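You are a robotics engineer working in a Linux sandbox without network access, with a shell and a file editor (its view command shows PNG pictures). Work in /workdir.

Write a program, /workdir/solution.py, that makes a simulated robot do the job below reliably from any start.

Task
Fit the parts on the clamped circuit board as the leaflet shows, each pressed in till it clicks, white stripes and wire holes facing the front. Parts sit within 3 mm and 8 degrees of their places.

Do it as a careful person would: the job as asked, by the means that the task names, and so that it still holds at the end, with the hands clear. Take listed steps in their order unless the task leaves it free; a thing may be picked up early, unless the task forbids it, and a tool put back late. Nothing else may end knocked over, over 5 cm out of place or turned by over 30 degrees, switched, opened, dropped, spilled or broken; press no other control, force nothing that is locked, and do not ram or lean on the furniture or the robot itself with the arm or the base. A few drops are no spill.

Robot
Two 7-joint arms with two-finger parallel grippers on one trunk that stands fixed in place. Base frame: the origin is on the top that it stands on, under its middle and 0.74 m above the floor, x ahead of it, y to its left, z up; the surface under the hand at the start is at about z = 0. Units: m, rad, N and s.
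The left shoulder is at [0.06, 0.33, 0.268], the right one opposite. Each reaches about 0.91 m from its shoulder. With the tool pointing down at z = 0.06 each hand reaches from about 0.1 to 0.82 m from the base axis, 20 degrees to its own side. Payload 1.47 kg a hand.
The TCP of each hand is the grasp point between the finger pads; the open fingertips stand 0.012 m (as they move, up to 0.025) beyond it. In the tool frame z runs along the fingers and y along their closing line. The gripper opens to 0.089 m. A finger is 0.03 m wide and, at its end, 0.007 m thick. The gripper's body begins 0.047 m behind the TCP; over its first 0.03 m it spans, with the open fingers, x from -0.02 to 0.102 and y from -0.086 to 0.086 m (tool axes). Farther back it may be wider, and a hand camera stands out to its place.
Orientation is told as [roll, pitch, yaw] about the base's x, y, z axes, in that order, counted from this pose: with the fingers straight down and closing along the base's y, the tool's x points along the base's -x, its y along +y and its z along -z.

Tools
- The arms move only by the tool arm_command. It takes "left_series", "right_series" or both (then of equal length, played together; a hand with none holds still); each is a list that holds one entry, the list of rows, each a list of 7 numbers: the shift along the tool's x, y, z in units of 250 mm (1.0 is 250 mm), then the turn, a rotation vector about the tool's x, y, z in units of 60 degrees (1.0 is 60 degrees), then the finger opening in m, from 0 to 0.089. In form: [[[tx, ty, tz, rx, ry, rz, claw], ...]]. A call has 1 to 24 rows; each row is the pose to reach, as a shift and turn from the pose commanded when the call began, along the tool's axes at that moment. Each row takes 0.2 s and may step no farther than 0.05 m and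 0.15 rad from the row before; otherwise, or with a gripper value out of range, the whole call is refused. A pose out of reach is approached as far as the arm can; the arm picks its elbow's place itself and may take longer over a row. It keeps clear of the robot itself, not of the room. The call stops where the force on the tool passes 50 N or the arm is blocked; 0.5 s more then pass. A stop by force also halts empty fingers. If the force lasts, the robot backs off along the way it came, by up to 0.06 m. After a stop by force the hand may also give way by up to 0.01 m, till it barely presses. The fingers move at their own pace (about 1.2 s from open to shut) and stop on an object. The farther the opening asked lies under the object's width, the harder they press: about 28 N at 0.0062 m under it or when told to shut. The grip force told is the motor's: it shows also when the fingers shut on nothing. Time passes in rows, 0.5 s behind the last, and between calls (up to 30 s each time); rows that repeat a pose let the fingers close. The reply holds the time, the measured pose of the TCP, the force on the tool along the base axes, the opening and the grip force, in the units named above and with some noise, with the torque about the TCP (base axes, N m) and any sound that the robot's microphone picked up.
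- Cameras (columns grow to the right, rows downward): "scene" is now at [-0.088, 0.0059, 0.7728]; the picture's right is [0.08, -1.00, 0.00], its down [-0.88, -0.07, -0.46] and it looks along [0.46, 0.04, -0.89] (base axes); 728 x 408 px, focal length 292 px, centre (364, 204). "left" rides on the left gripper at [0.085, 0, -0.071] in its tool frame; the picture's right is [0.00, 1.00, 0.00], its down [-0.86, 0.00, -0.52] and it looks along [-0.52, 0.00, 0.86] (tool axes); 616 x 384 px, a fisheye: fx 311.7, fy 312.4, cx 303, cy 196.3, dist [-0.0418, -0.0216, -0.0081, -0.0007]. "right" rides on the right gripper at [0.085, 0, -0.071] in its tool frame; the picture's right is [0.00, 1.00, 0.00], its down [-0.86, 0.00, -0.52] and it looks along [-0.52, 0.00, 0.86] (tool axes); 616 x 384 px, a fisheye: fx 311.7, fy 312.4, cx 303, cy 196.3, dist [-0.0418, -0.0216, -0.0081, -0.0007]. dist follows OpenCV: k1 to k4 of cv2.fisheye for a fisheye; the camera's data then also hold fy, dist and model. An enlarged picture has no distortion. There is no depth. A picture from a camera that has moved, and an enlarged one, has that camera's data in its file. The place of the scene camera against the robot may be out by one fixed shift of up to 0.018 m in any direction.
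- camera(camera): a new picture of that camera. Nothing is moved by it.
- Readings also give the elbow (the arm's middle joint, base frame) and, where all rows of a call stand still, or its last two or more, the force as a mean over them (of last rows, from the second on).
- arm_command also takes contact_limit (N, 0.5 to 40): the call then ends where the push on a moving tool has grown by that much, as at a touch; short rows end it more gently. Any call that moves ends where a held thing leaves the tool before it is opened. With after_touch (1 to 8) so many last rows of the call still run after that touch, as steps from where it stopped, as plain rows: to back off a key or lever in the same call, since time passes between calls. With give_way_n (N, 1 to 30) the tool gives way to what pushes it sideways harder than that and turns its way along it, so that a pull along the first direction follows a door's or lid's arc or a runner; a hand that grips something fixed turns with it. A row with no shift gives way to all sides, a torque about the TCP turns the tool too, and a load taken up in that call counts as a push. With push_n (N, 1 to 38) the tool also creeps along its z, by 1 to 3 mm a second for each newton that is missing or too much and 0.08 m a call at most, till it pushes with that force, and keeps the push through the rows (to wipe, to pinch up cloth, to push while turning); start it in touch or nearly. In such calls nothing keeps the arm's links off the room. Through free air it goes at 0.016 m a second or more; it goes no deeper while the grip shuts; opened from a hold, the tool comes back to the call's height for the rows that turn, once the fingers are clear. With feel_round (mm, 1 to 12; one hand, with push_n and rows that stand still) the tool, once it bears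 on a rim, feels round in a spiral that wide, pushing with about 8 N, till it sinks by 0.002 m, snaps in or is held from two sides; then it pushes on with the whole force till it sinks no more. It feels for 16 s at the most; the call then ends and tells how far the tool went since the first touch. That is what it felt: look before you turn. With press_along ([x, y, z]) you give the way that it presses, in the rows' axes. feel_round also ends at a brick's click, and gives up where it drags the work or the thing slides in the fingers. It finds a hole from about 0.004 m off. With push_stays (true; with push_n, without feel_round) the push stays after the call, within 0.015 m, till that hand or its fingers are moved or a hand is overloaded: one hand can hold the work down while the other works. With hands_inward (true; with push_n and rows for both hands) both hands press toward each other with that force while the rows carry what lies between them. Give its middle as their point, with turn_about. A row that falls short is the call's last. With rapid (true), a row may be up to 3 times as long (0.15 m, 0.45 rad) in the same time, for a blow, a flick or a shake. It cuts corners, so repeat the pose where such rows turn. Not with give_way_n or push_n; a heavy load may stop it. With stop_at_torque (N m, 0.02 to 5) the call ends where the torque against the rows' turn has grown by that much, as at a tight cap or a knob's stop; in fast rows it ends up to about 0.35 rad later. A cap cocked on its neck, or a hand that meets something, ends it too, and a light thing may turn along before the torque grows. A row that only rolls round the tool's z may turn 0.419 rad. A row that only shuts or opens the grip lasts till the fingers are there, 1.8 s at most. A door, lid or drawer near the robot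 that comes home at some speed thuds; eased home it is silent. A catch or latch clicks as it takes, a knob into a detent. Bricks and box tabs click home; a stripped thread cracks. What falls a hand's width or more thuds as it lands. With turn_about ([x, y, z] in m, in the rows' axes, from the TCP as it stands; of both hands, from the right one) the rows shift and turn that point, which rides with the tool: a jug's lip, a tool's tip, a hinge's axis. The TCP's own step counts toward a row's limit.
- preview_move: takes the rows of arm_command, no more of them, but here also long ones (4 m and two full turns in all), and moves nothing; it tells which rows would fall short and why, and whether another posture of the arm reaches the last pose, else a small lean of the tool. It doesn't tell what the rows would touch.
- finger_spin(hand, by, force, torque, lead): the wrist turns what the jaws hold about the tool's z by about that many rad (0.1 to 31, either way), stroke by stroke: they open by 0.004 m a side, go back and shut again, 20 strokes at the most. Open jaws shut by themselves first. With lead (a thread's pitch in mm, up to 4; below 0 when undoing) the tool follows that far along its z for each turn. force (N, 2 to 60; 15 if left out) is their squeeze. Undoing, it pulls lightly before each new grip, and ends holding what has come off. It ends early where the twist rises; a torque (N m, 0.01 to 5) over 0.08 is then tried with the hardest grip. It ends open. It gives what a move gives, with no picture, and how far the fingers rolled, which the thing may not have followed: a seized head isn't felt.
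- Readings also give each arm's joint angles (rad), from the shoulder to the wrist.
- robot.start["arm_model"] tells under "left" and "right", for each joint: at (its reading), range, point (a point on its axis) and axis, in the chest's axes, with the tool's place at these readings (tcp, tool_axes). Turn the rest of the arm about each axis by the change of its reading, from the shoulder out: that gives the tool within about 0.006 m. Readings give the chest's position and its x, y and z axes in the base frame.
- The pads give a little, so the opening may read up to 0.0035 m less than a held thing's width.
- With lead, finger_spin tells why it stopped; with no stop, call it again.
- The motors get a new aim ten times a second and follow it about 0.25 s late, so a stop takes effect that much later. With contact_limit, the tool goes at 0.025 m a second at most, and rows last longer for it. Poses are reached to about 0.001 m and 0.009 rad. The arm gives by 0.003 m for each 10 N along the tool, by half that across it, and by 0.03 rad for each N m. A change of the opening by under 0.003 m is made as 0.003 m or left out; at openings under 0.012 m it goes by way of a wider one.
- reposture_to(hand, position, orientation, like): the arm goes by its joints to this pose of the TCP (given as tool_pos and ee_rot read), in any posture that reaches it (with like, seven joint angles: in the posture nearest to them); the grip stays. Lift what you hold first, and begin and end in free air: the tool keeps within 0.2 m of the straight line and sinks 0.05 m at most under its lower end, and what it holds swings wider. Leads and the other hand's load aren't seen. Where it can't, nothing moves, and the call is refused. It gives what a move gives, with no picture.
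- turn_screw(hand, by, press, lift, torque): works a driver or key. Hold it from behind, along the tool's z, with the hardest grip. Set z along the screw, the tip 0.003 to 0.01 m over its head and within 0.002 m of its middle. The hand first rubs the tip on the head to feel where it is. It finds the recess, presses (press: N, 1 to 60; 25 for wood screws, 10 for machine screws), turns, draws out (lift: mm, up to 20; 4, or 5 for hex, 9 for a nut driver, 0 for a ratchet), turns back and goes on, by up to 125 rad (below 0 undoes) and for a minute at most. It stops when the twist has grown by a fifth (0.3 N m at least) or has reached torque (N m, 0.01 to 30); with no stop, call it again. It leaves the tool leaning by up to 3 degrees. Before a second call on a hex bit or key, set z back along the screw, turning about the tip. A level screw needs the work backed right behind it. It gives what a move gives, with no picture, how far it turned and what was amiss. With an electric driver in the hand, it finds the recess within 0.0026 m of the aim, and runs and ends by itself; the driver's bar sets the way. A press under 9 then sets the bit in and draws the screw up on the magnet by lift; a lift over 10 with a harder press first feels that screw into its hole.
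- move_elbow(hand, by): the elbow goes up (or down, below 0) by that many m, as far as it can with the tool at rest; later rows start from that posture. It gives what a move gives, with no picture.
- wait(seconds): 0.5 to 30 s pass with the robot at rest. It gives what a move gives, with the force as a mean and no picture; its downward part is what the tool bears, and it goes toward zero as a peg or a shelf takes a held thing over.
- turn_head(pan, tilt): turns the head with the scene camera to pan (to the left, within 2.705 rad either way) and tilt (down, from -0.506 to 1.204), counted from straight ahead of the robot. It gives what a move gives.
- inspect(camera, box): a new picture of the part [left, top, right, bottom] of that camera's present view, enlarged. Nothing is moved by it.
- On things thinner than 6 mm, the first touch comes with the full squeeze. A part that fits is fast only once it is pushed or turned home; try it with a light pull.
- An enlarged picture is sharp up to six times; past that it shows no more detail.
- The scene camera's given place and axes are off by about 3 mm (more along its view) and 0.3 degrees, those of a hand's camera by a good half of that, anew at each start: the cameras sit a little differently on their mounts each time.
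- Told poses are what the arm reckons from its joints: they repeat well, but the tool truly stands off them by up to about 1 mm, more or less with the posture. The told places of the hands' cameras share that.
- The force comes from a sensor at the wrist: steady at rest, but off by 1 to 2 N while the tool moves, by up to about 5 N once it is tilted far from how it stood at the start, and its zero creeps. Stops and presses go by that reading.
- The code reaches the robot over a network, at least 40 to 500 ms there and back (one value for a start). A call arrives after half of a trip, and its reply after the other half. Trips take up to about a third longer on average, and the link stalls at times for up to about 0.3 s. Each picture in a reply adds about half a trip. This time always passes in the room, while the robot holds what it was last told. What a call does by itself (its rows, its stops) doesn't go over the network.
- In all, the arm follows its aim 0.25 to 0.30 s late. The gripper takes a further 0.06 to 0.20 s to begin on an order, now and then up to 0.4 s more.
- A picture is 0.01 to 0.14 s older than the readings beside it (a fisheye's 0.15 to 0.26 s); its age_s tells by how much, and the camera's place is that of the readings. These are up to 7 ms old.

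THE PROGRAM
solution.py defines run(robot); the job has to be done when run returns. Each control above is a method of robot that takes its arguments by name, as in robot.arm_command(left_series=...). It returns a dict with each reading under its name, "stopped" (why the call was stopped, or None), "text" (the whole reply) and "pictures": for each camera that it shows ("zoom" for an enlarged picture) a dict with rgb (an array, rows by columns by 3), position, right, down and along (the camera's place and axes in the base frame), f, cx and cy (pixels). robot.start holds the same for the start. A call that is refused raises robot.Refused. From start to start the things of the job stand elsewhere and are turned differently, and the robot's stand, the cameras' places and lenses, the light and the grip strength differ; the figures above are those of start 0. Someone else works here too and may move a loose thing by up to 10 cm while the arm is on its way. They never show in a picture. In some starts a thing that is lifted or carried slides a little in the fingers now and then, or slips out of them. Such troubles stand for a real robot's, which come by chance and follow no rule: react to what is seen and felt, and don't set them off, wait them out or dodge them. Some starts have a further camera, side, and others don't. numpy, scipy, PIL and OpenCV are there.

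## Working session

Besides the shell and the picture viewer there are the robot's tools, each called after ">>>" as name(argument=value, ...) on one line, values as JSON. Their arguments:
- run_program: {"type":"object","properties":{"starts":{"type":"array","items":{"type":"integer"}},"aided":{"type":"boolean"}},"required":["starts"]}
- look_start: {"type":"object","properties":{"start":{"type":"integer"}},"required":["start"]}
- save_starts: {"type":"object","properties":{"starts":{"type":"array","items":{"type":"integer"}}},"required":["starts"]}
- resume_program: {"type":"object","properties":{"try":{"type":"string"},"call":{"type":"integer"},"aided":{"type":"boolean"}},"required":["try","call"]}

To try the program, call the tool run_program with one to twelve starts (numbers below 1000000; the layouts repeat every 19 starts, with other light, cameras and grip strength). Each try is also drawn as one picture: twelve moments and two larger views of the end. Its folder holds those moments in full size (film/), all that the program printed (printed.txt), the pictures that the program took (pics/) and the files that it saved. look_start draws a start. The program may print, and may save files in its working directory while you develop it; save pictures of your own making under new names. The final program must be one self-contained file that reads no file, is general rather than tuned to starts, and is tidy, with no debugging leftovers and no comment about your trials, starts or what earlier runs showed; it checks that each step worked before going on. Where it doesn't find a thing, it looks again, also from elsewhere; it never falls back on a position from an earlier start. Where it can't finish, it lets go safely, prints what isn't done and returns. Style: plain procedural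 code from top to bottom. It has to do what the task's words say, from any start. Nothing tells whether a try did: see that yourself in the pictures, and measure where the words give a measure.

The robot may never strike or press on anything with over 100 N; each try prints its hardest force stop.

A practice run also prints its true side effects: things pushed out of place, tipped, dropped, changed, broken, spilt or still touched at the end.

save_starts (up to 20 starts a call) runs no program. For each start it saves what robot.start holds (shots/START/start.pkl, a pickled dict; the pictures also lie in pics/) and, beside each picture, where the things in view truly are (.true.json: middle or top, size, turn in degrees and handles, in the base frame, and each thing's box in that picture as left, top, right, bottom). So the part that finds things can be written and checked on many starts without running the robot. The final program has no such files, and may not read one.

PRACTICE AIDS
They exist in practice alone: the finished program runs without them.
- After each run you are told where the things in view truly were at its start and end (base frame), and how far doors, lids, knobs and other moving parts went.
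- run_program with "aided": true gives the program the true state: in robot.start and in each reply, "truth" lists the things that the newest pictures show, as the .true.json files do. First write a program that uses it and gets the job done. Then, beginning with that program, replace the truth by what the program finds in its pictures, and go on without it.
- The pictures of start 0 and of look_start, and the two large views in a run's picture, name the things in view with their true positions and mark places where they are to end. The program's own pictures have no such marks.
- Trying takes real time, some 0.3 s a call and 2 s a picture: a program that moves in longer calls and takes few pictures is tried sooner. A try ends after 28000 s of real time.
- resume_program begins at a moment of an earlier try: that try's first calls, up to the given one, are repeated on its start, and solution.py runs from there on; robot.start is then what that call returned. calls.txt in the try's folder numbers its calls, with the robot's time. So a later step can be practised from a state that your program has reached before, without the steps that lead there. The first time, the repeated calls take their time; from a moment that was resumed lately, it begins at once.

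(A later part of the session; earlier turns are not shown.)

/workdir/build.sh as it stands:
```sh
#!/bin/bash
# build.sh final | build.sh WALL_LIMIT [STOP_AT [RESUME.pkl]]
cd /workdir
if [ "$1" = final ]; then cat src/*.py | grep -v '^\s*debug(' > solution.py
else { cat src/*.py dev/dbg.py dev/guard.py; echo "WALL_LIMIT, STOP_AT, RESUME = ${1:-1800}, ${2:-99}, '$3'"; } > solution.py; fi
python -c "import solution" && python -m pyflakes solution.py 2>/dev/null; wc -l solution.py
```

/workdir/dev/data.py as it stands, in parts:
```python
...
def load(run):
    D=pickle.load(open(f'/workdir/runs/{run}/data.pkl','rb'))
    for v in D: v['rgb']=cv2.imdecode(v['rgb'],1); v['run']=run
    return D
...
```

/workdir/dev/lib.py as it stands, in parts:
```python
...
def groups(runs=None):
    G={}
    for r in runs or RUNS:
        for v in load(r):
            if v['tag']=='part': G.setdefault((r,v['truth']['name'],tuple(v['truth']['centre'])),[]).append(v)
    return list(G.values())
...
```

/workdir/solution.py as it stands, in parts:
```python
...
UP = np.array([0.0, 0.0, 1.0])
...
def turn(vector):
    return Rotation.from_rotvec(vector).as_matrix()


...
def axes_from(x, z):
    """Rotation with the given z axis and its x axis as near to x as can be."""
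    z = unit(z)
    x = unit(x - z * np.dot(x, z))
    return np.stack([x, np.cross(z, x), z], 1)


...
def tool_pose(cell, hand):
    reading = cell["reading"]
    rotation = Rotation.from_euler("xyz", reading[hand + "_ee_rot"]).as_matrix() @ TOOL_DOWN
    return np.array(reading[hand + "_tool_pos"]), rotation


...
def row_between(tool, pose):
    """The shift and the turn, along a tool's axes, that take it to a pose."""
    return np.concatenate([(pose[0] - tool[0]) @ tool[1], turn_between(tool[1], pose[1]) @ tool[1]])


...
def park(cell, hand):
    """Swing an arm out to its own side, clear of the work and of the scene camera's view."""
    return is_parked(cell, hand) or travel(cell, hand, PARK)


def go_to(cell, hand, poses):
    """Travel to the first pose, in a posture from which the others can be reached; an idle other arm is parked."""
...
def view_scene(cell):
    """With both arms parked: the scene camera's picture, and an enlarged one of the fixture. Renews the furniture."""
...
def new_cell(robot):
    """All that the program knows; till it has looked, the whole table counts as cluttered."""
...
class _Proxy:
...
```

View /workdir/pics/m.png

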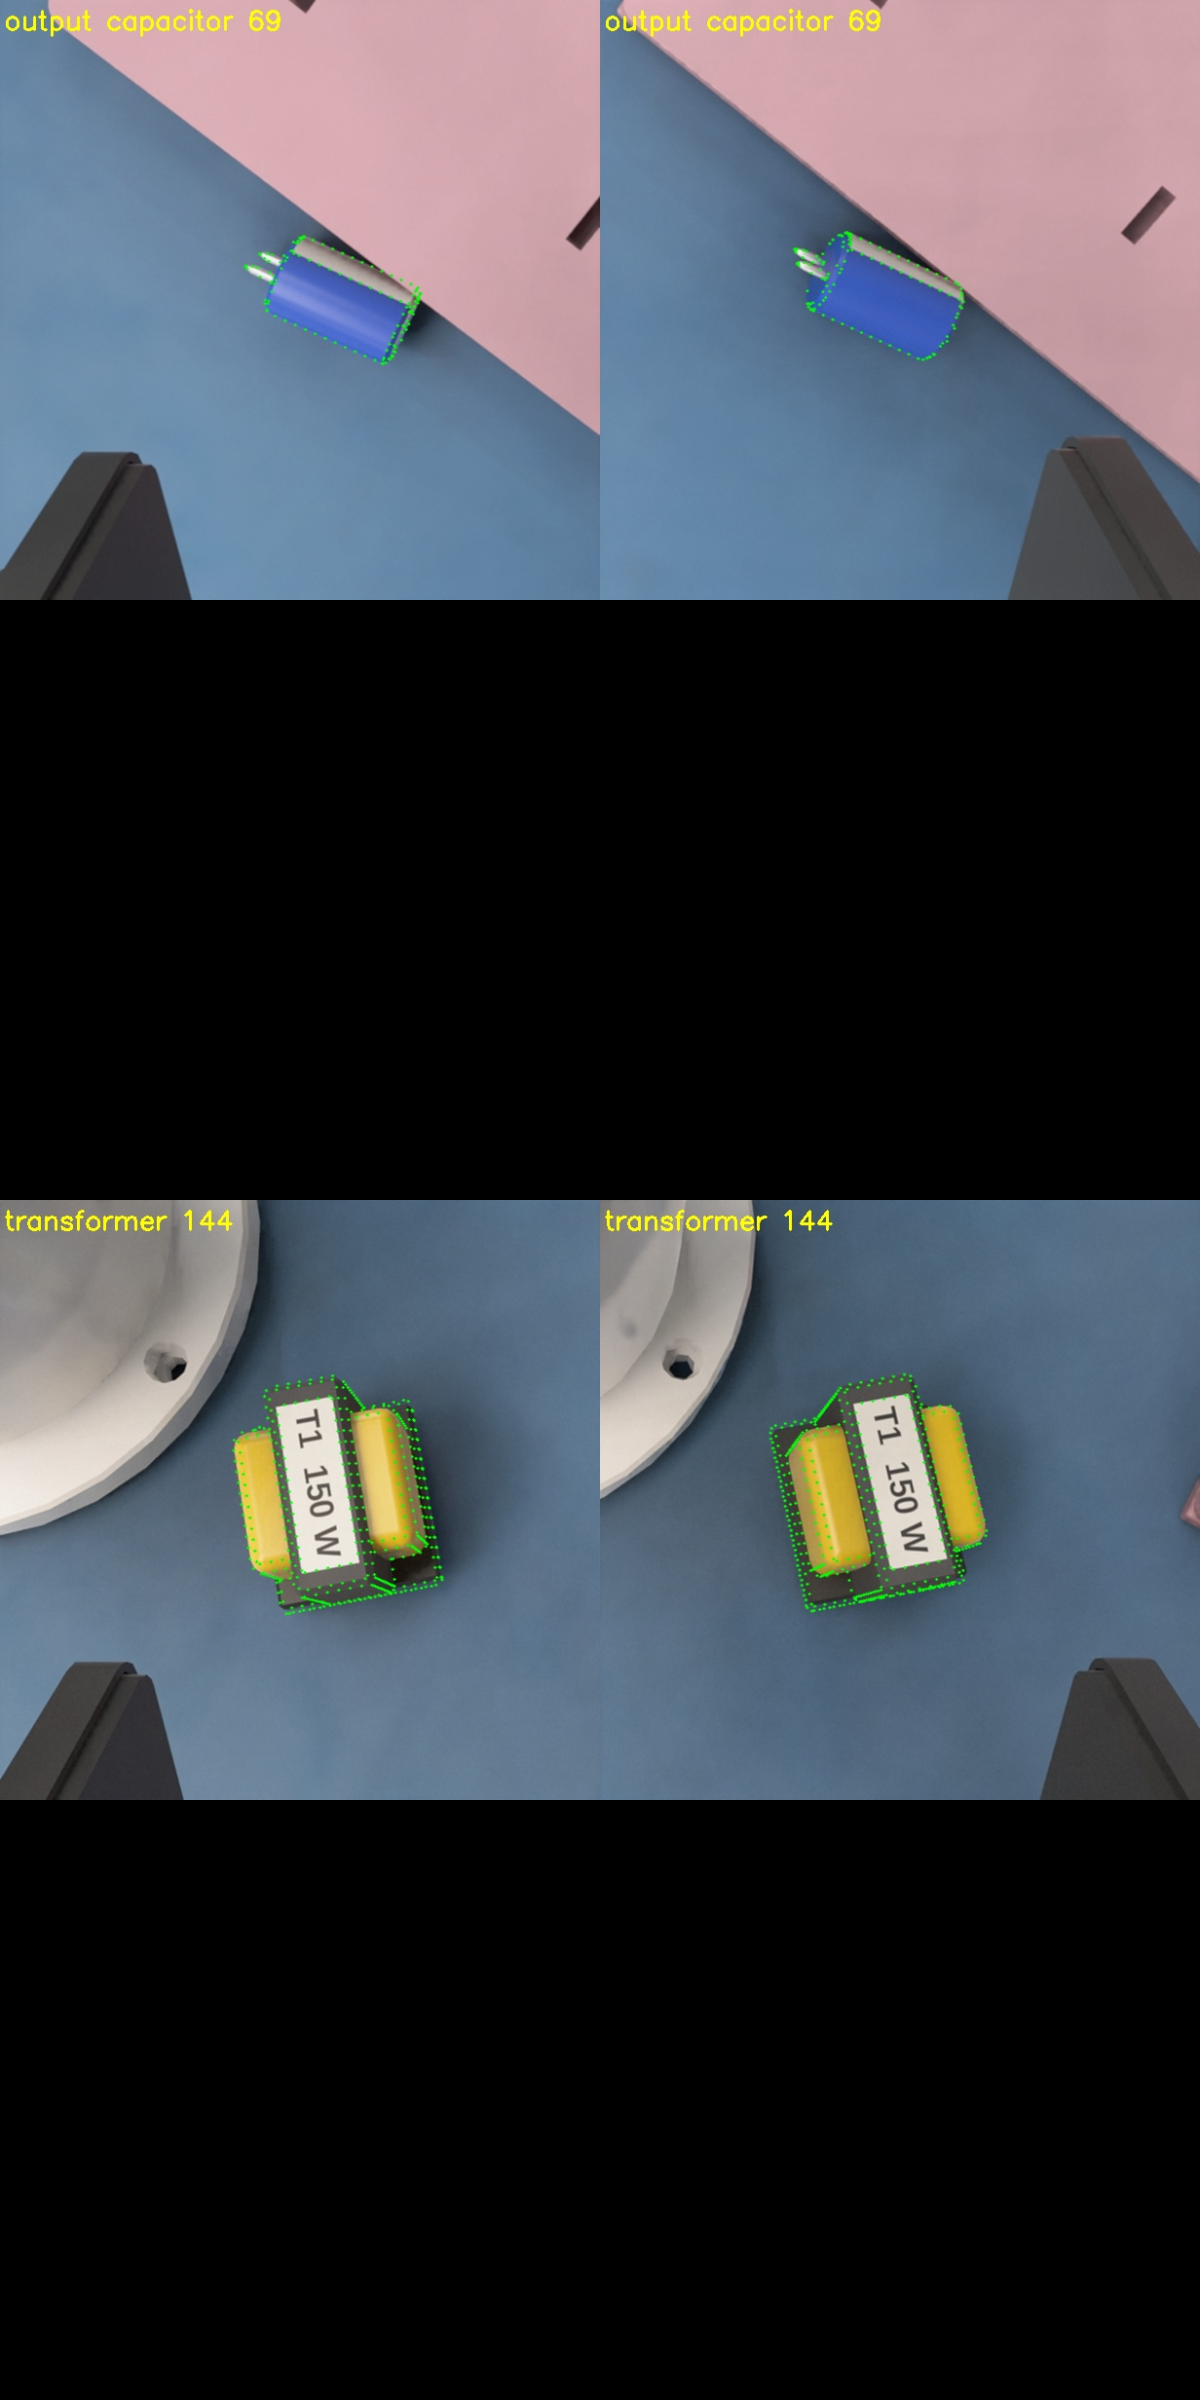

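```bash
cd /workdir && ls runs | tr '\n' ' '; echo; ./lg 033_start48 | sed -n '/===== 1 /,/===== 2 /p' | grep -v "slipped\|skewed\|rolled\|aim" | head -24; for r in runs/*_start43 runs/*_start47 runs/*_start24 runs/*_start28; do echo $r; tail -3 $r/printed.txt | cut -c1-200; done
```

```text
002_start6 003_start0 004_start0 005_start0 006_start0 007_start0 008_start1 008_start5 008_start8 009_start11 009_start14 009_start16 009_start5 009_start6 009_start7 009_start8 009_start9 010_start0 011_start0 012_start0 013_start0 014_start0 015_start21 015_start22 016_start23 016_start24 016_start26 016_start28 017_start26 018_start26 019_start26 020_start26 021_start26 022_start26 023_start26 024_start26 025_start26 026_start26 027_start26 028_start26 029_start26 030_start26 031_start38 031_start39 031_start40 031_start41 031_start42 031_start43 031_start47 031_start49 032_start47 033_start44 033_start45 033_start46 033_start48 033_start50 033_start51 033_start52 033_start53 033_start54 033_start55 033_start56 033_start68 034_start50 034_start53 035_start46 035_start50 035_start53 035_start55 
67 ===== 1 output terminal t 113.8 wall 121
76 examine d006 output terminal [ 0.079 -0.233 0.012] -> output terminal 75 [ 0.077 -0.234 0.007] tilt 90
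76 plan output terminal {'merit': (1.132), 'tips': ([ 0.076, -0.237, 0.014]), 'width': (0.018), 'opening': (0.032), 'role': 'anyhow', 'hand': 'right', 'stuck': False}
80 last look d007 right 39.0 [ 0.6 0.5 -0. ] [ 0. -0. -0.]
82 close in None [ 0.1 -0.4 0.8]
83 grip right output terminal 0.018 0.017 27.9
84 load [[-0.1 0.1 0.1 ]
 [ 0.01 -0.02 0.01]]
88 put down right [ 0.31 -0.49 0.031]
97 examine d008 output terminal [ 0.3 -0.48 0.012] -> output terminal 58 [ 0.3 -0.479 0.007] tilt 93
97 plan output terminal {'merit': (1.726), 'tips': ([ 0.288, -0.467, 0.005]), 'width': (0.018), 'opening': (0.032), 'role': 'foot', 'hand': 'right', 'stuck': False}
101 last look d009 right 63.0 [-0.2 0.1 -0. ] [-0. -0. 0.2]
103 close in None [0.4 0.2 0.3]
104 grip right output terminal 0.018 0.017 27.8
105 load [[-0.2 0.2 -0.3 ]
 [-0.03 -0.01 0. ]]
111 in hand d010 right 45.0 [-0. 0.2 0.1] [ 0. -1.5 0. ]
111 taking [-43. 0. 17.511] 0.018 88.0
113 close in None [-0.9 -0. -0.6]
115 grip left output terminal 0.018 0.017 27.7
124 in hand d011 left 86.0 [1. 0.1 0.7] [-0. 1.4 0. ]
126 press stopped in row 3 (left hand): it sank and bears again, or is held from two sides; the commanded pose is now the measured one snap [-0.001, 0.000, -0.001] [1.0, -0.2, 0.7]
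126 height -0.353 [-0.231 0.37 -0.531]
128 ===== 2 dimming module t 230.0 wall 234
runs/031_start43
All parts are fitted and clicked home.
runs/031_start47
Not done: bulk capacitor, bulk capacitor not fitted.
runs/032_start47
[-0.6, -0.45, 0, 2.5, 0, 1.1, -1] right hand would fall short: row 8, 9 (row 8: the arm would meet the robot's body; short by 0.003 m and 0.0 rad; no clear posture reaches the last pose from here; it 
True [-1.307  0.099 -0.145  2.     0.016  1.103 -1.014]
[-1.45, 0.1, 0, 2.0, 0, 1.1, -1] right hand would fall short: row 9 (row 9: the arm would meet the robot's body; short by 0.007 m and 0.0 rad; no clear posture reaches the last pose from here; it does
runs/016_start24
Not done: mains terminal, output terminal, dimming module, film capacitor, output capacitor, output capacitor, ring choke, transistor cooler, transformer, bulk capacitor, bulk capacitor not fitted.
runs/016_start28
Not done: output capacitor, ring choke, transistor cooler, transformer, bulk capacitor, bulk capacitor not fitted.
```

```bash
cd /workdir && sed -n '78,86p' runs/033_start48/trace.txt | cut -c1-230; echo; ./lg 033_start51 | sed -n '/===== 8 /,$p' | grep -v "slipped\|skewed\|rolled\|aim\|examine\|last look" | head -24;  grep -n "^59[2-6] " runs/033_start51/trace.txt | cut -c1-250; cut -c1-330 runs/032_start47/printed.txt | head -20
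```

```text
78 w143 t138.2 reposture_to | r p[97.5, -192.0, 62.2] F[-0.2, 0.1, 1.3] w32.4 g0.1 
79 w145 t139.4 wait seconds=0.5 | l p[100.0, 661.1, 218.5] F[0.3, 0.4, -0.1] w34.1 g0.0 | r p[97.5, -192.0, 62.3] F[0.0, 0.1, 1.2] w32.4 g0.0 
80 w148 tNone inspect camera=right 
81 w149 t140.5 arm_command r1x[0.4, 0.4, 9.2, 0.0, 0.1, -0.0, 32.0] | r p[95.6, -197.3, 55.9] F[-0.1, 0.3, 1.7] w32.4 g0.1 
82 w151 t142.8 arm_command r8x[-0.2, -0.2, 35.7, 0.0, 0.1, -0.0, 32.0] contact_limit=5 | r p[83.9, -220.7, 30.4] F[0.0, 0.3, 1.4] w32.4 g0.0 
83 w154 t144.2 arm_command r1x[0.0, 0.0, 0.0, 0.0, 0.0, 0.0, 0.0] | r p[83.9, -220.7, 30.5] F[0.0, 0.2, 1.6] w17.9 g27.9 
84 w158 t146.1 arm_command r6x[-42.7, -0.1, -42.2, 0.0, 0.0, 0.0, 0.0] | r p[83.6, -221.4, 91.2] F[-0.1, 0.2, 1.3] w17.9 g28.1 
85 w161 t148.1 reposture_to | r p[251.2, -249.3, 148.1] F[0.0, 0.4, 0.1] w17.9 g28.3 
86 w166 t150.7 reposture_to | r p[310.0, -489.2, 80.7] F[0.3, 0.4, -1.1] w17.9 g27.5 

458 ===== 8 transformer t 737.3 wall 709
465 plan transformer {'merit': (1.783), 'tips': ([ 0.157, -0.331, 0.017]), 'width': (0.031), 'opening': (0.045), 'role': 'anyhow', 'hand': 'right', 'stuck': False}
471 close in None [ 0.3 0.4 -26.6]
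474 refused right [-0.483 -0.101 -0.103 2.813 0.194 1.21 0.126] [-1.09 -0.654 1.237 2.679 0.497 1.533 2.74 ]
476 refused right [-0.754 -0.37 0.532 2.747 0.335 1.367 1.443] [-1.09 -0.654 1.237 2.679 0.497 1.533 2.74 ]
478 refused right [-0.894 -0.503 0.857 2.717 0.407 1.442 2.11 ] [-1.09 -0.654 1.237 2.679 0.497 1.533 2.74 ]
478 no way right [-0.894 -0.503 0.857 2.717 0.407 1.442 2.11 ] [-1.09 -0.654 1.237 2.679 0.497 1.533 2.74 ]
484 plan transformer {'merit': (1.667), 'tips': ([ 0.156, -0.331, 0.016]), 'width': (0.031), 'opening': (0.045), 'role': 'anyhow', 'hand': 'right', 'stuck': False}
490 close in None [ 0.1 0.3 -24. ]
498 plan transformer {'merit': (1.377), 'tips': ([ 0.147, -0.349, 0.023]), 'width': (0.038), 'opening': (0.052), 'role': 'anyhow', 'hand': 'right', 'stuck': False}
504 close in None [ 0. 0.6 -41.7]
512 plan transformer {'merit': (1.296), 'tips': ([ 0.149, -0.323, 0.022]), 'width': (0.030), 'opening': (0.044), 'role': 'anyhow', 'hand': 'right', 'stuck': False}
518 close in None [ 1.3 -0.3 -42.8]
526 plan transformer {'merit': (1.298), 'tips': ([ 0.148, -0.349, 0.023]), 'width': (0.038), 'opening': (0.052), 'role': 'anyhow', 'hand': 'left', 'stuck': False}
534 close in None [ 2. -0.7 -43.8]
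543 plan transformer {'merit': (1.466), 'tips': ([ 0.155, -0.342, 0.029]), 'width': (0.038), 'opening': (0.052), 'role': 'anyhow', 'hand': 'right', 'stuck': False}
549 close in None [ -0.3 -0. -31. ]
558 plan transformer {'merit': (1.061), 'tips': ([ 0.155, -0.342, 0.029]), 'width': (0.038), 'opening': (0.052), 'role': 'anyhow', 'hand': 'right', 'stuck': False}
564 close in None [ 0.4 -0. -27.9]
573 plan transformer {'merit': (-0.070), 'tips': ([ 0.148, -0.323, 0.021]), 'width': (0.030), 'opening': (0.044), 'role': 'anyhow', 'hand': 'right', 'stuck': False}
579 close in None [ 0.5 0. -40.2]
587 plan transformer {'merit': (0.919), 'tips': ([ 0.165, -0.34 , 0.021]), 'width': (0.030), 'opening': (0.044), 'role': 'anyhow', 'hand': 'right', 'stuck': False}
593 close in None [-0.6 -0.3 -7.2]
601 plan transformer {'merit': (1.084), 'tips': ([ 0.155, -0.33 , 0.028]), 'width': (0.030), 'opening': (0.044), 'role': 'anyhow', 'hand': 'right', 'stuck': False}
592:592 w886 t933.1 arm_command r1x[-0.3, -0.1, 10.2, 0.0, -0.2, -0.1, 44.0] | r p[192.1, -372.4, 62.3] F[-0.2, -0.7, -0.5] w44.1 g0.1 
593:593 w887 t935.1 arm_command r7x[0.5, 0.4, 35.0, 0.1, 0.0, 0.1, 44.0] contact_limit=5 | r p[179.3, -357.5, 42.7] F[-0.4, -0.3, -0.4] w44.1 g0.1 
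594:594 w888 t936.1 arm_command r2x[0.5, 0.4, -27.8, 0.2, 0.1, 0.1, 44.0] | r p[192.8, -370.9, 63.1] F[0.0, -0.7, -0.5] w44.1 g0.1 
595:595 w889 t938.2 arm_command r1x[0.0, 0.0, 0.0, 0.0, 0.0, 0.0, 89.0] | r p[192.5, -370.8, 62.9] F[0.0, -0.6, -0.4] w88.9 g0.2 
596:596 w890 t939.8 reposture_to | r p[225.1, -357.7, 106.3] F[-0.5, -0.7, -0.7] w88.9 g0.0 
True [ 1.497  0.321  0.009  2.206 -0.016  0.353  1.553] (array([0.096, 0.221, 0.032]), array([[ 0.999, -0.03 ,  0.015],
       [-0.033, -0.965,  0.258],
       [ 0.006, -0.259, -0.966]]))
park right hand would fall short: row 9 (row 9: the arm would meet the robot's body; short by 0.007 m and 0.0 rad; no clear posture reaches the last pose from here; it does with the tool turned by [0.262, 0.0, 0.0] rad about the base axes) ['stopped', 'text', 'right hand would fall short', 'truth', 'pictures']
True [-2.323 -0.445 -0.073  2.494 -0.033  1.105 -0.974]
[-2.4, -0.45, 0, 2.5, 0, 1.1, -1] right hand would fall short: row 8, 9 (row 8: the arm would meet the robot's body; short by 0.003 m and 0.0 rad; no clear posture reaches the last pose from here; it does with the tool turned by [0.262, 0.0, 0.0] rad about the base axes) ['stopped', 'text', 'right hand would fall short', 'truth'
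False [-1.025 -0.456 -0.024  2.505 -0.014  1.096 -0.993]
[-0.6, -0.45, 0, 2.5, 0, 1.1, -1] right hand would fall short: row 8, 9 (row 8: the arm would meet the robot's body; short by 0.003 m and 0.0 rad; no clear posture reaches the last pose from here; it does with the tool turned by [0.262, 0.0, 0.0] rad about the base axes) ['stopped', 'text', 'right hand would fall short', 'truth'
True [-1.307  0.099 -0.145  2.     0.016  1.103 -1.014]
[-1.45, 0.1, 0, 2.0, 0, 1.1, -1] right hand would fall short: row 9 (row 9: the arm would meet the robot's body; short by 0.007 m and 0.0 rad; no clear posture reaches the last pose from here; it does with the tool turned by [0.262, 0.0, 0.0] rad about the base axes) ['stopped', 'text', 'right hand would fall short', 'truth', 'p
```

```bash
cd /workdir && python - <<'E'
import re,glob,numpy as np
for run in sorted(glob.glob('runs/03[1-3]_*')):
    try: log=open(run+'/log.txt').read(); tr={int(l.split()[0]):l for l in open(run+'/trace.txt') if l[0].isdigit()}
    except Exception as e: continue
    for m in re.finditer(r'^(\d+) close in None \[(.*?)\]',log,re.M):
        n=int(m[1]); e=np.array(m[2].split(),float); l=tr[n]
        h,p=re.search(r'\| (\w) p\[(.*?)\]',l).groups(); p=np.array(p.split(','),float)
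        d=p[:2]-(60,330*np.sign(p[1]))
        if np.hypot(*d)<150 or np.linalg.norm(e)>2.5: print(run[5:],n,h,p,'d',d.round(1),round(np.hypot(*d),1),'short',e)
E
python - <<'E'
import pickle
for s in (0,9,10,13):
    S=pickle.load(open(f'/workdir/shots/{s}/start.pkl','rb')); print(s,S['arm_model']['right']['point'][:2],S['chest position'],S['chest axes'])
E
```

```text
031_start39 46 r [184.3 301.   31. ] d [124.3 -29. ] 127.6 short [0.7 0.9 0.2]
031_start42 359 r [172.2 245.8  61.4] d [112.2 -84.2] 140.3 short [  0.5   0.8 -38.2]
031_start42 377 r [173.1 246.   60.8] d [113.1 -84. ] 140.9 short [ -1.   -0.8 -36.6]
031_start42 534 l [140.3 420.9  30.9] d [80.3 90.9] 121.3 short [-0.6  0.9 -0.2]
031_start43 44 r [128.9 229.9  30.7] d [  68.9 -100.1] 121.5 short [0.4 0.1 0.1]
031_start43 259 l [  49.1 -218.9   30.3] d [-10.9 111.1] 111.6 short [ 0.6 -1.3  1. ]
031_start47 570 r [ 95.5 218.9  39.7] d [  35.5 -111.1] 116.6 short [ 0.   0.3 -8. ]
031_start47 589 r [ 95.3 219.3  39.8] d [  35.3 -110.7] 116.2 short [-0.3 -0.1 -7.7]
031_start47 608 r [ 76.9 214.9  55.6] d [  16.9 -115.1] 116.3 short [  0.   -0.3 -23.6]
031_start47 627 r [ 95.7 220.4  39.4] d [  35.7 -109.6] 115.3 short [-0.2 -1.4 -7.1]
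031_start47 646 r [ 94.8 219.2  39. ] d [  34.8 -110.8] 116.1 short [-0.   0.1 -7.2]
031_start47 665 r [104.2 226.2  41.8] d [  44.2 -103.8] 112.8 short [ -0.   -0.4 -15.4]
031_start47 684 r [ 95.6 219.   39.4] d [  35.6 -111. ] 116.6 short [ 0.4  0.  -7.3]
031_start47 703 r [ 95.8 218.9  40.4] d [  35.8 -111.1] 116.7 short [ 0.6 -0.2 -8.1]
031_start47 722 r [104.7 226.4  43.8] d [  44.7 -103.6] 112.8 short [ -0.1   0.5 -17.8]
031_start47 741 r [ 95.3 219.5  40.1] d [  35.3 -110.5] 116.0 short [-0.1 -0.5 -8. ]
033_start46 169 l [ 152.2 -212.2   30.8] d [ 92.2 117.8] 149.6 short [-0.4 -0.3  0.2]
033_start48 82 r [  83.9 -220.7   30.4] d [ 23.9 109.3] 111.9 short [ 0.1 -0.4  0.8]
033_start50 46 r [173.4 234.7  31.2] d [113.4 -95.3] 148.1 short [ 0.5  0.8 -0.4]
033_start50 518 r [195.1 359.7  30.6] d [135.1  29.7] 138.3 short [0.6 0.2 1. ]
033_start51 471 r [ 179.3 -357.8   53. ] d [119.3 -27.8] 122.5 short [  0.3   0.4 -26.6]
033_start51 490 r [ 179.6 -356.7   50.8] d [119.6 -26.7] 122.5 short [  0.1   0.3 -24. ]
033_start51 504 r [ 182.5 -318.3   69.4] d [122.5  11.7] 123.1 short [  0.    0.6 -41.7]
033_start51 518 r [ 179.4 -357.    69. ] d [119.4 -27. ] 122.4 short [  1.3  -0.3 -42.8]
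033_start51 534 l [ 182.9 -317.6   69.6] d [122.9  12.4] 123.5 short [  2.   -0.7 -43.8]
033_start51 549 r [ 183.  -318.5   68.3] d [123.   11.5] 123.5 short [ -0.3  -0.  -31. ]
033_start51 564 r [ 183.1 -318.4   66.4] d [123.1  11.6] 123.6 short [  0.4  -0.  -27.9]
033_start51 579 r [ 179.7 -355.7   67.2] d [119.7 -25.7] 122.4 short [  0.5   0.  -40.2]
033_start51 593 r [ 179.3 -357.5   42.7] d [119.3 -27.5] 122.4 short [-0.6 -0.3 -7.2]
033_start51 607 r [ 179.1 -356.7   63.9] d [119.1 -26.7] 122.1 short [  0.    0.  -25.8]
033_start55 413 l [112.  459.6  35.2] d [ 52.  129.6] 139.6 short [-0.1 -0.4  0.2]
0 [[0.06, -0.33, 0.0], [0.06, -0.33, 0.0]] [0.0001, -0.0, 0.268] [[1.0, 0.0, 0.0], [0.0, 1.0, 0.0], [0.0, 0.0, 1.0]]
9 [[0.06, -0.33, 0.0], [0.06, -0.33, 0.0]] [-0.0001, -0.0, 0.268] [[1.0, 0.0004, 0.0], [-0.0004, 1.0, 0.0], [0.0, 0.0, 1.0]]
10 [[0.06, -0.33, 0.0], [0.06, -0.33, 0.0]] [0.0002, -0.0, 0.2679] [[1.0, 0.0004, 0.0], [-0.0004, 1.0, 0.0], [0.0, 0.0, 1.0]]
13 [[0.06, -0.33, 0.0], [0.06, -0.33, 0.0]] [-0.0, -0.0, 0.268] [[1.0, 0.0, 0.0], [0.0, 1.0, 0.0], [0.0, 0.0, 1.0]]
```

```bash
cd /workdir && cat > dev/exp3.py <<'E'

import re
def run(robot):
    robot = _Proxy(robot, 1200)
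    cell = new_cell(robot)
    cell['board'], _ = view_scene(cell)
    for hand, cy in (("right", -0.33), ("left", -0.33)):
        col = np.array([0.06, cy, 0])
        for az in (0, 45, 90) if hand == "left" else (-45, 0, 45, 90):
            out = turn(UP * np.radians(az)) @ [1, 0, 0]
            for tilt in (0, 0.5, 0.9, 1.2):
                for roll in (0, np.pi / 2):
                    ok = False
                    for flip in (0, np.pi):
                        R = axes_from(out + UP * 0.01, -UP * np.cos(tilt) - out * np.sin(tilt)) @ turn(UP * (roll + flip))
                        P = col + 0.17 * out + UP * 0.12
                        if go_to(cell, hand, [(P, R)]): ok = True; break
                    if not ok: print(hand, az, tilt, round(roll, 1), 'no posture'); continue
                    s = ''
                    for width, z in ((0.02, 0.03), (0.05, 0.03), (0.035, 0.06)):
                        tool = tool_pose(cell, hand)
                        rows = [row_between(tool, (col + r * out + UP * z, R)) for r in (0.17, 0.14, 0.12, 0.1, 0.08)]
                        rows = [(np.divide(row, [0.25] * 3 + [np.pi / 3] * 3)).tolist() + [width] for row in rows]
                        t = robot.r.preview_move(**{hand + "_series": [rows]})['text']
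                        m = re.search(r'\(row (\d+): (.*?); short by ([\d.]+) m', t)
                        s += f" | {(170, 140, 120, 100, 80)[int(m[1]) - 1] + 1000 * float(m[3]):.0f} {m[2][-10:]}" if m else ' | ' + t[:40]
                    print(hand, az, tilt, round(roll, 1), flip > 0, s)
        park(cell, hand)
E
./build.sh 2400 && cat dev/exp3.py >> solution.py
```

```text
2071 solution.py
```

>>> run_program(starts=[53], aided=true)

```text
start 53: the program ran to its end; ended at 126 s after 108 calls; force stops 0; side effects: none; picture: runs/036_start53/film.png
truly, at the start (base frame, m): mains terminal middle [0.275, 0.149, 0.007], turned -38.0 degrees; film capacitor middle [0.499, 0.01, 0.006], turned -148.0 degrees; ring choke middle [0.488, 0.288, 0.009], turned -100.0 degrees; dimming module middle [0.209, 0.019, 0.008], turned -96.0 degrees; bulk capacitor middle [0.207, 0.101, 0.011], turned -23.0 degrees; bulk capacitor middle [0.187, 0.15, 0.011], turned 0.0 degrees; power transformer middle [0.497, -0.058, 0.017], turned -103.0 degrees; transistor cooler middle [0.424, 0.362, 0.011], turned 141.0 degrees; output capacitor middle [0.484, -0.174, 0.008], turned 91.0 degrees; output capacitor middle [0.343, -0.13, 0.008], turned 68.0 degrees; output terminal middle [0.545, -0.28, 0.007], turned -23.0 degrees; right kitting block middle [0.37, -0.23, 0.006], turned -90.0 degrees; leaflet middle [0.639, -0.014, 0.133], turned -89.0 degrees; left kitting block middle [0.309, 0.357, 0.006], turned -88.0 degrees; board carton middle [0.71, -0.45, 0.06], turned -86.0 degrees
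truly, at the end (base frame, m): mains terminal middle [0.275, 0.149, 0.007], turned -38.0 degrees; film capacitor middle [0.499, 0.01, 0.006], turned -148.0 degrees; ring choke middle [0.488, 0.288, 0.009], turned -100.0 degrees; dimming module middle [0.209, 0.019, 0.008], turned -96.0 degrees; bulk capacitor middle [0.207, 0.101, 0.011], turned -23.0 degrees; bulk capacitor middle [0.187, 0.15, 0.011], turned 0.0 degrees; power transformer middle [0.497, -0.058, 0.017], turned -103.0 degrees; transistor cooler middle [0.424, 0.362, 0.011], turned 141.0 degrees; output capacitor middle [0.484, -0.174, 0.008], turned 91.0 degrees; output capacitor middle [0.343, -0.13, 0.008], turned 68.0 degrees; output terminal middle [0.545, -0.28, 0.007], turned -23.0 degrees; left kitting block middle [0.309, 0.357, 0.006], turned -88.0 degrees
right -45 0 0 no posture
right -45 0 1.6 no posture
right -45 0.5 0 False  | 86 bot's body | 86 bot's body | 90 bot's body
right -45 0.5 1.6 False  | 133 bot's body | 133 bot's body | 132 bot's body
right -45 0.9 0 False  | 90 bot's body | 90 bot's body | 90 bot's body
right -45 0.9 1.6 False  | 121 bot's body | 121 bot's body | 119 bot's body
right -45 1.2 0 True  | 89 bot's body | 89 bot's body | 89 bot's body
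right -45 1.2 1.6 no posture
right 0 0 0 no posture
right 0 0 1.6 no posture
right 0 0.5 0 False  | 84 bot's body | 84 bot's body | 88 bot's body
right 0 0.5 1.6 False  | 139 bot's body | 139 bot's body | 139 bot's body
right 0 0.9 0 False  | 86 bot's body | 86 bot's body | 86 bot's body
right 0 0.9 1.6 False  | 126 bot's body | 126 bot's body | 124 bot's body
right 0 1.2 0 True  | 85 bot's body | 85 bot's body | 85 bot's body
right 0 1.2 1.6 no posture
right 45 0 0 no posture
right 45 0 1.6 no posture
right 45 0.5 0 False  | 86 bot's body | 86 bot's body | 90 bot's body
right 45 0.5 1.6 False  | 133 bot's body | 133 bot's body | 133 bot's body
right 45 0.9 0 False  | 90 bot's body | 90 bot's body | 90 bot's body
right 45 0.9 1.6 False  | 121 bot's body | 121 bot's body | 119 bot's body
right 45 1.2 0 True  | 86 bot's body | 86 bot's body | 86 bot's body
right 45 1.2 1.6 no posture
right 90 0 0 no posture
right 90 0 1.6 no posture
right 90 0.5 0 False  | every row is in reach | every row is in reach | 86 bot's body
right 90 0.5 1.6 False  | 120 bot's body | 120 bot's body | 120 bot's body
right 90 0.9 0 no posture
right 90 0.9 1.6 no posture
right 90 1.2 0 no posture
right 90 1.2 1.6 no posture
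left 0 0 0 no posture
left 0 0 1.6 no posture
left 0 0.5 0 no posture
left 0 0.5 1.6 no posture
left 0 0.9 0 no posture
left 0 0.9 1.6 no posture
left 0 1.2 0 no posture
left 0 1.2 1.6 no posture
left 45 0 0 no posture
left 45 0 1.6 no posture
left 45 0.5 0 False  | 86 bot's body | 86 bot's body | 90 bot's body
left 45 0.5 1.6 no posture
left 45 0.9 0 False  | 90 bot's body | 90 bot's body | 90 bot's body
left 45 0.9 1.6 False  | 121 bot's body | 121 bot's body | 119 bot's body
left 45 1.2 0 True  | 89 bot's body | 89 bot's body | 89 bot's body
left 45 1.2 1.6 no posture
left 90 0 0 no posture
left 90 0 1.6 no posture
left 90 0.5 0 False  | every row is in reach | every row is in reach | 86 bot's body
left 90 0.5 1.6 no posture
left 90 0.9 0 no posture
left 90 0.9 1.6 no posture
left 90 1.2 0 no posture
left 90 1.2 1.6 no posture
```

```bash
cd /workdir && sed -n 100,154p src/b_models.py; cat dev/ed.py
```

```text
                length = np.linalg.norm(b - a) / MM
                count = max(1, round(length))
                edges += [(*(a + (b - a) * (i + 0.5) / count), *unit(b - a), *normals[face], *normals[other],
                           length / count * EDGE_WEIGHTS.get(paint, 1)) for i in range(count)]
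        area = np.linalg.norm(np.cross(corners[1] - corners[0], corners[2] - corners[0])) / 2 / MM ** 2
        patch = 0.4 if np.ptp(points, axis=0).max() < 8 else 4.0
        faces += [(*(share @ corners), *normals[face], patch, PAINTS.index(paint))
                  for share in random.dirichlet((1, 1, 1), int(area / patch + random.random()))]
    return np.array(edges), np.array(faces).reshape(-1, 8), np.unique(hull.equations.round(7), axis=0)


def build_model(solids, pins=()):
    spikes = [barrel("pin", ((0.7, 0), (0.7, 1.5 - PIN_LENGTH), (0.2, -PIN_LENGTH)), x, y, np.arange(0, 360, 36))
              for x, y in pins]
    edges, faces, planes = zip(*(sample_solid(*solid) for solid in solids + spikes))
    corners = np.vstack([points for _, points in solids + spikes]) * MM
    return {"edges": np.vstack(edges), "faces": np.vstack(faces), "planes": np.vstack(planes[:len(solids)]),
            "firsts": np.cumsum([0] + [len(group) for group in planes[:len(solids) - 1]]),
            "corners": corners[ConvexHull(corners).vertices], "middle": (corners.min(0) + corners.max(0)) / 2,
            "low": corners.min(0), "high": corners.max(0), "top": corners[:, 2].max(), "round": len(solids[0][1]) > 24}


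def is_hidden(model, points, eye):
    """Which of the points have one of the model's solids between them and the eye."""
    normals, offsets = model["planes"][:, :3], model["planes"][:, 3] + 0.08 * MM
    outside = points @ normals.T + offsets
    rate = eye @ normals.T + offsets - outside
    crossing = -outside / np.where(rate == 0, 1e-12, rate)
    enters = np.maximum.reduceat(np.where(rate < 0, crossing, 0), model["firsts"], 1)
    leaves = np.minimum.reduceat(np.where(rate >= 0, crossing, 1), model["firsts"], 1)
    return (np.maximum(enters, 0) < leaves).any(1)


def visible_edges(model, eye):
    """Points, directions and lengths (mm; creases count less) of the edge samples seen from an eye."""
    edges = model["edges"]
    rays = unit(eye - edges[:, :3])
    first, second = (edges[:, 6:9] * rays).sum(1), (edges[:, 9:12] * rays).sum(1)
    bend = (edges[:, 6:9] * edges[:, 9:12]).sum(1)
    outline = first * second < 0
    crease = (first > 0) & (second > 0) & (bend < 0.75)
    weight = edges[:, 12] * np.linalg.norm(np.cross(edges[:, 3:6], rays), axis=1)
    weight *= outline + crease * np.where(bend < 0.3, 0.6, 0.25)
    edges, weight = edges[weight > 0.02], weight[weight > 0.02]
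    seen = ~is_hidden(model, edges[:, :3], eye)
    return edges[seen, :3], edges[seen, 3:6], weight[seen]


def visible_faces(model, eye):
    """Points, paints and apparent areas (mm2) of the face samples seen from an eye."""
    faces = model["faces"]
    facing = (faces[:, 3:6] * unit(eye - faces[:, :3])).sum(1)
    faces, facing = faces[facing > 0.15], facing[facing > 0.15]
    seen = ~is_hidden(model, faces[:, :3], eye)
    return faces[seen, :3], faces[seen, 7].astype(int), (faces[:, 6] * facing)[seen]
def sub(path, old, new, count=1):
    path='/workdir/'+path; s=open(path).read(); assert old in s, (path, old[:60]); open(path,'w').write(s.replace(old,new,count))
def between(path, a, b, new):
    path='/workdir/'+path; s=open(path).read(); i=s.index(a); j=s.index(b,i) if b else len(s); open(path,'w').write(s[:i]+new+s[j:])
V,X,A,M,C,S,F,G,I='src/c_vision.py src/c_xboard.py src/d_arms.py src/e_move.py src/f_calib.py src/f_survey.py src/g_find.py src/h_grasp.py src/i_fit.py'.split()
B='src/b_models.py'
```

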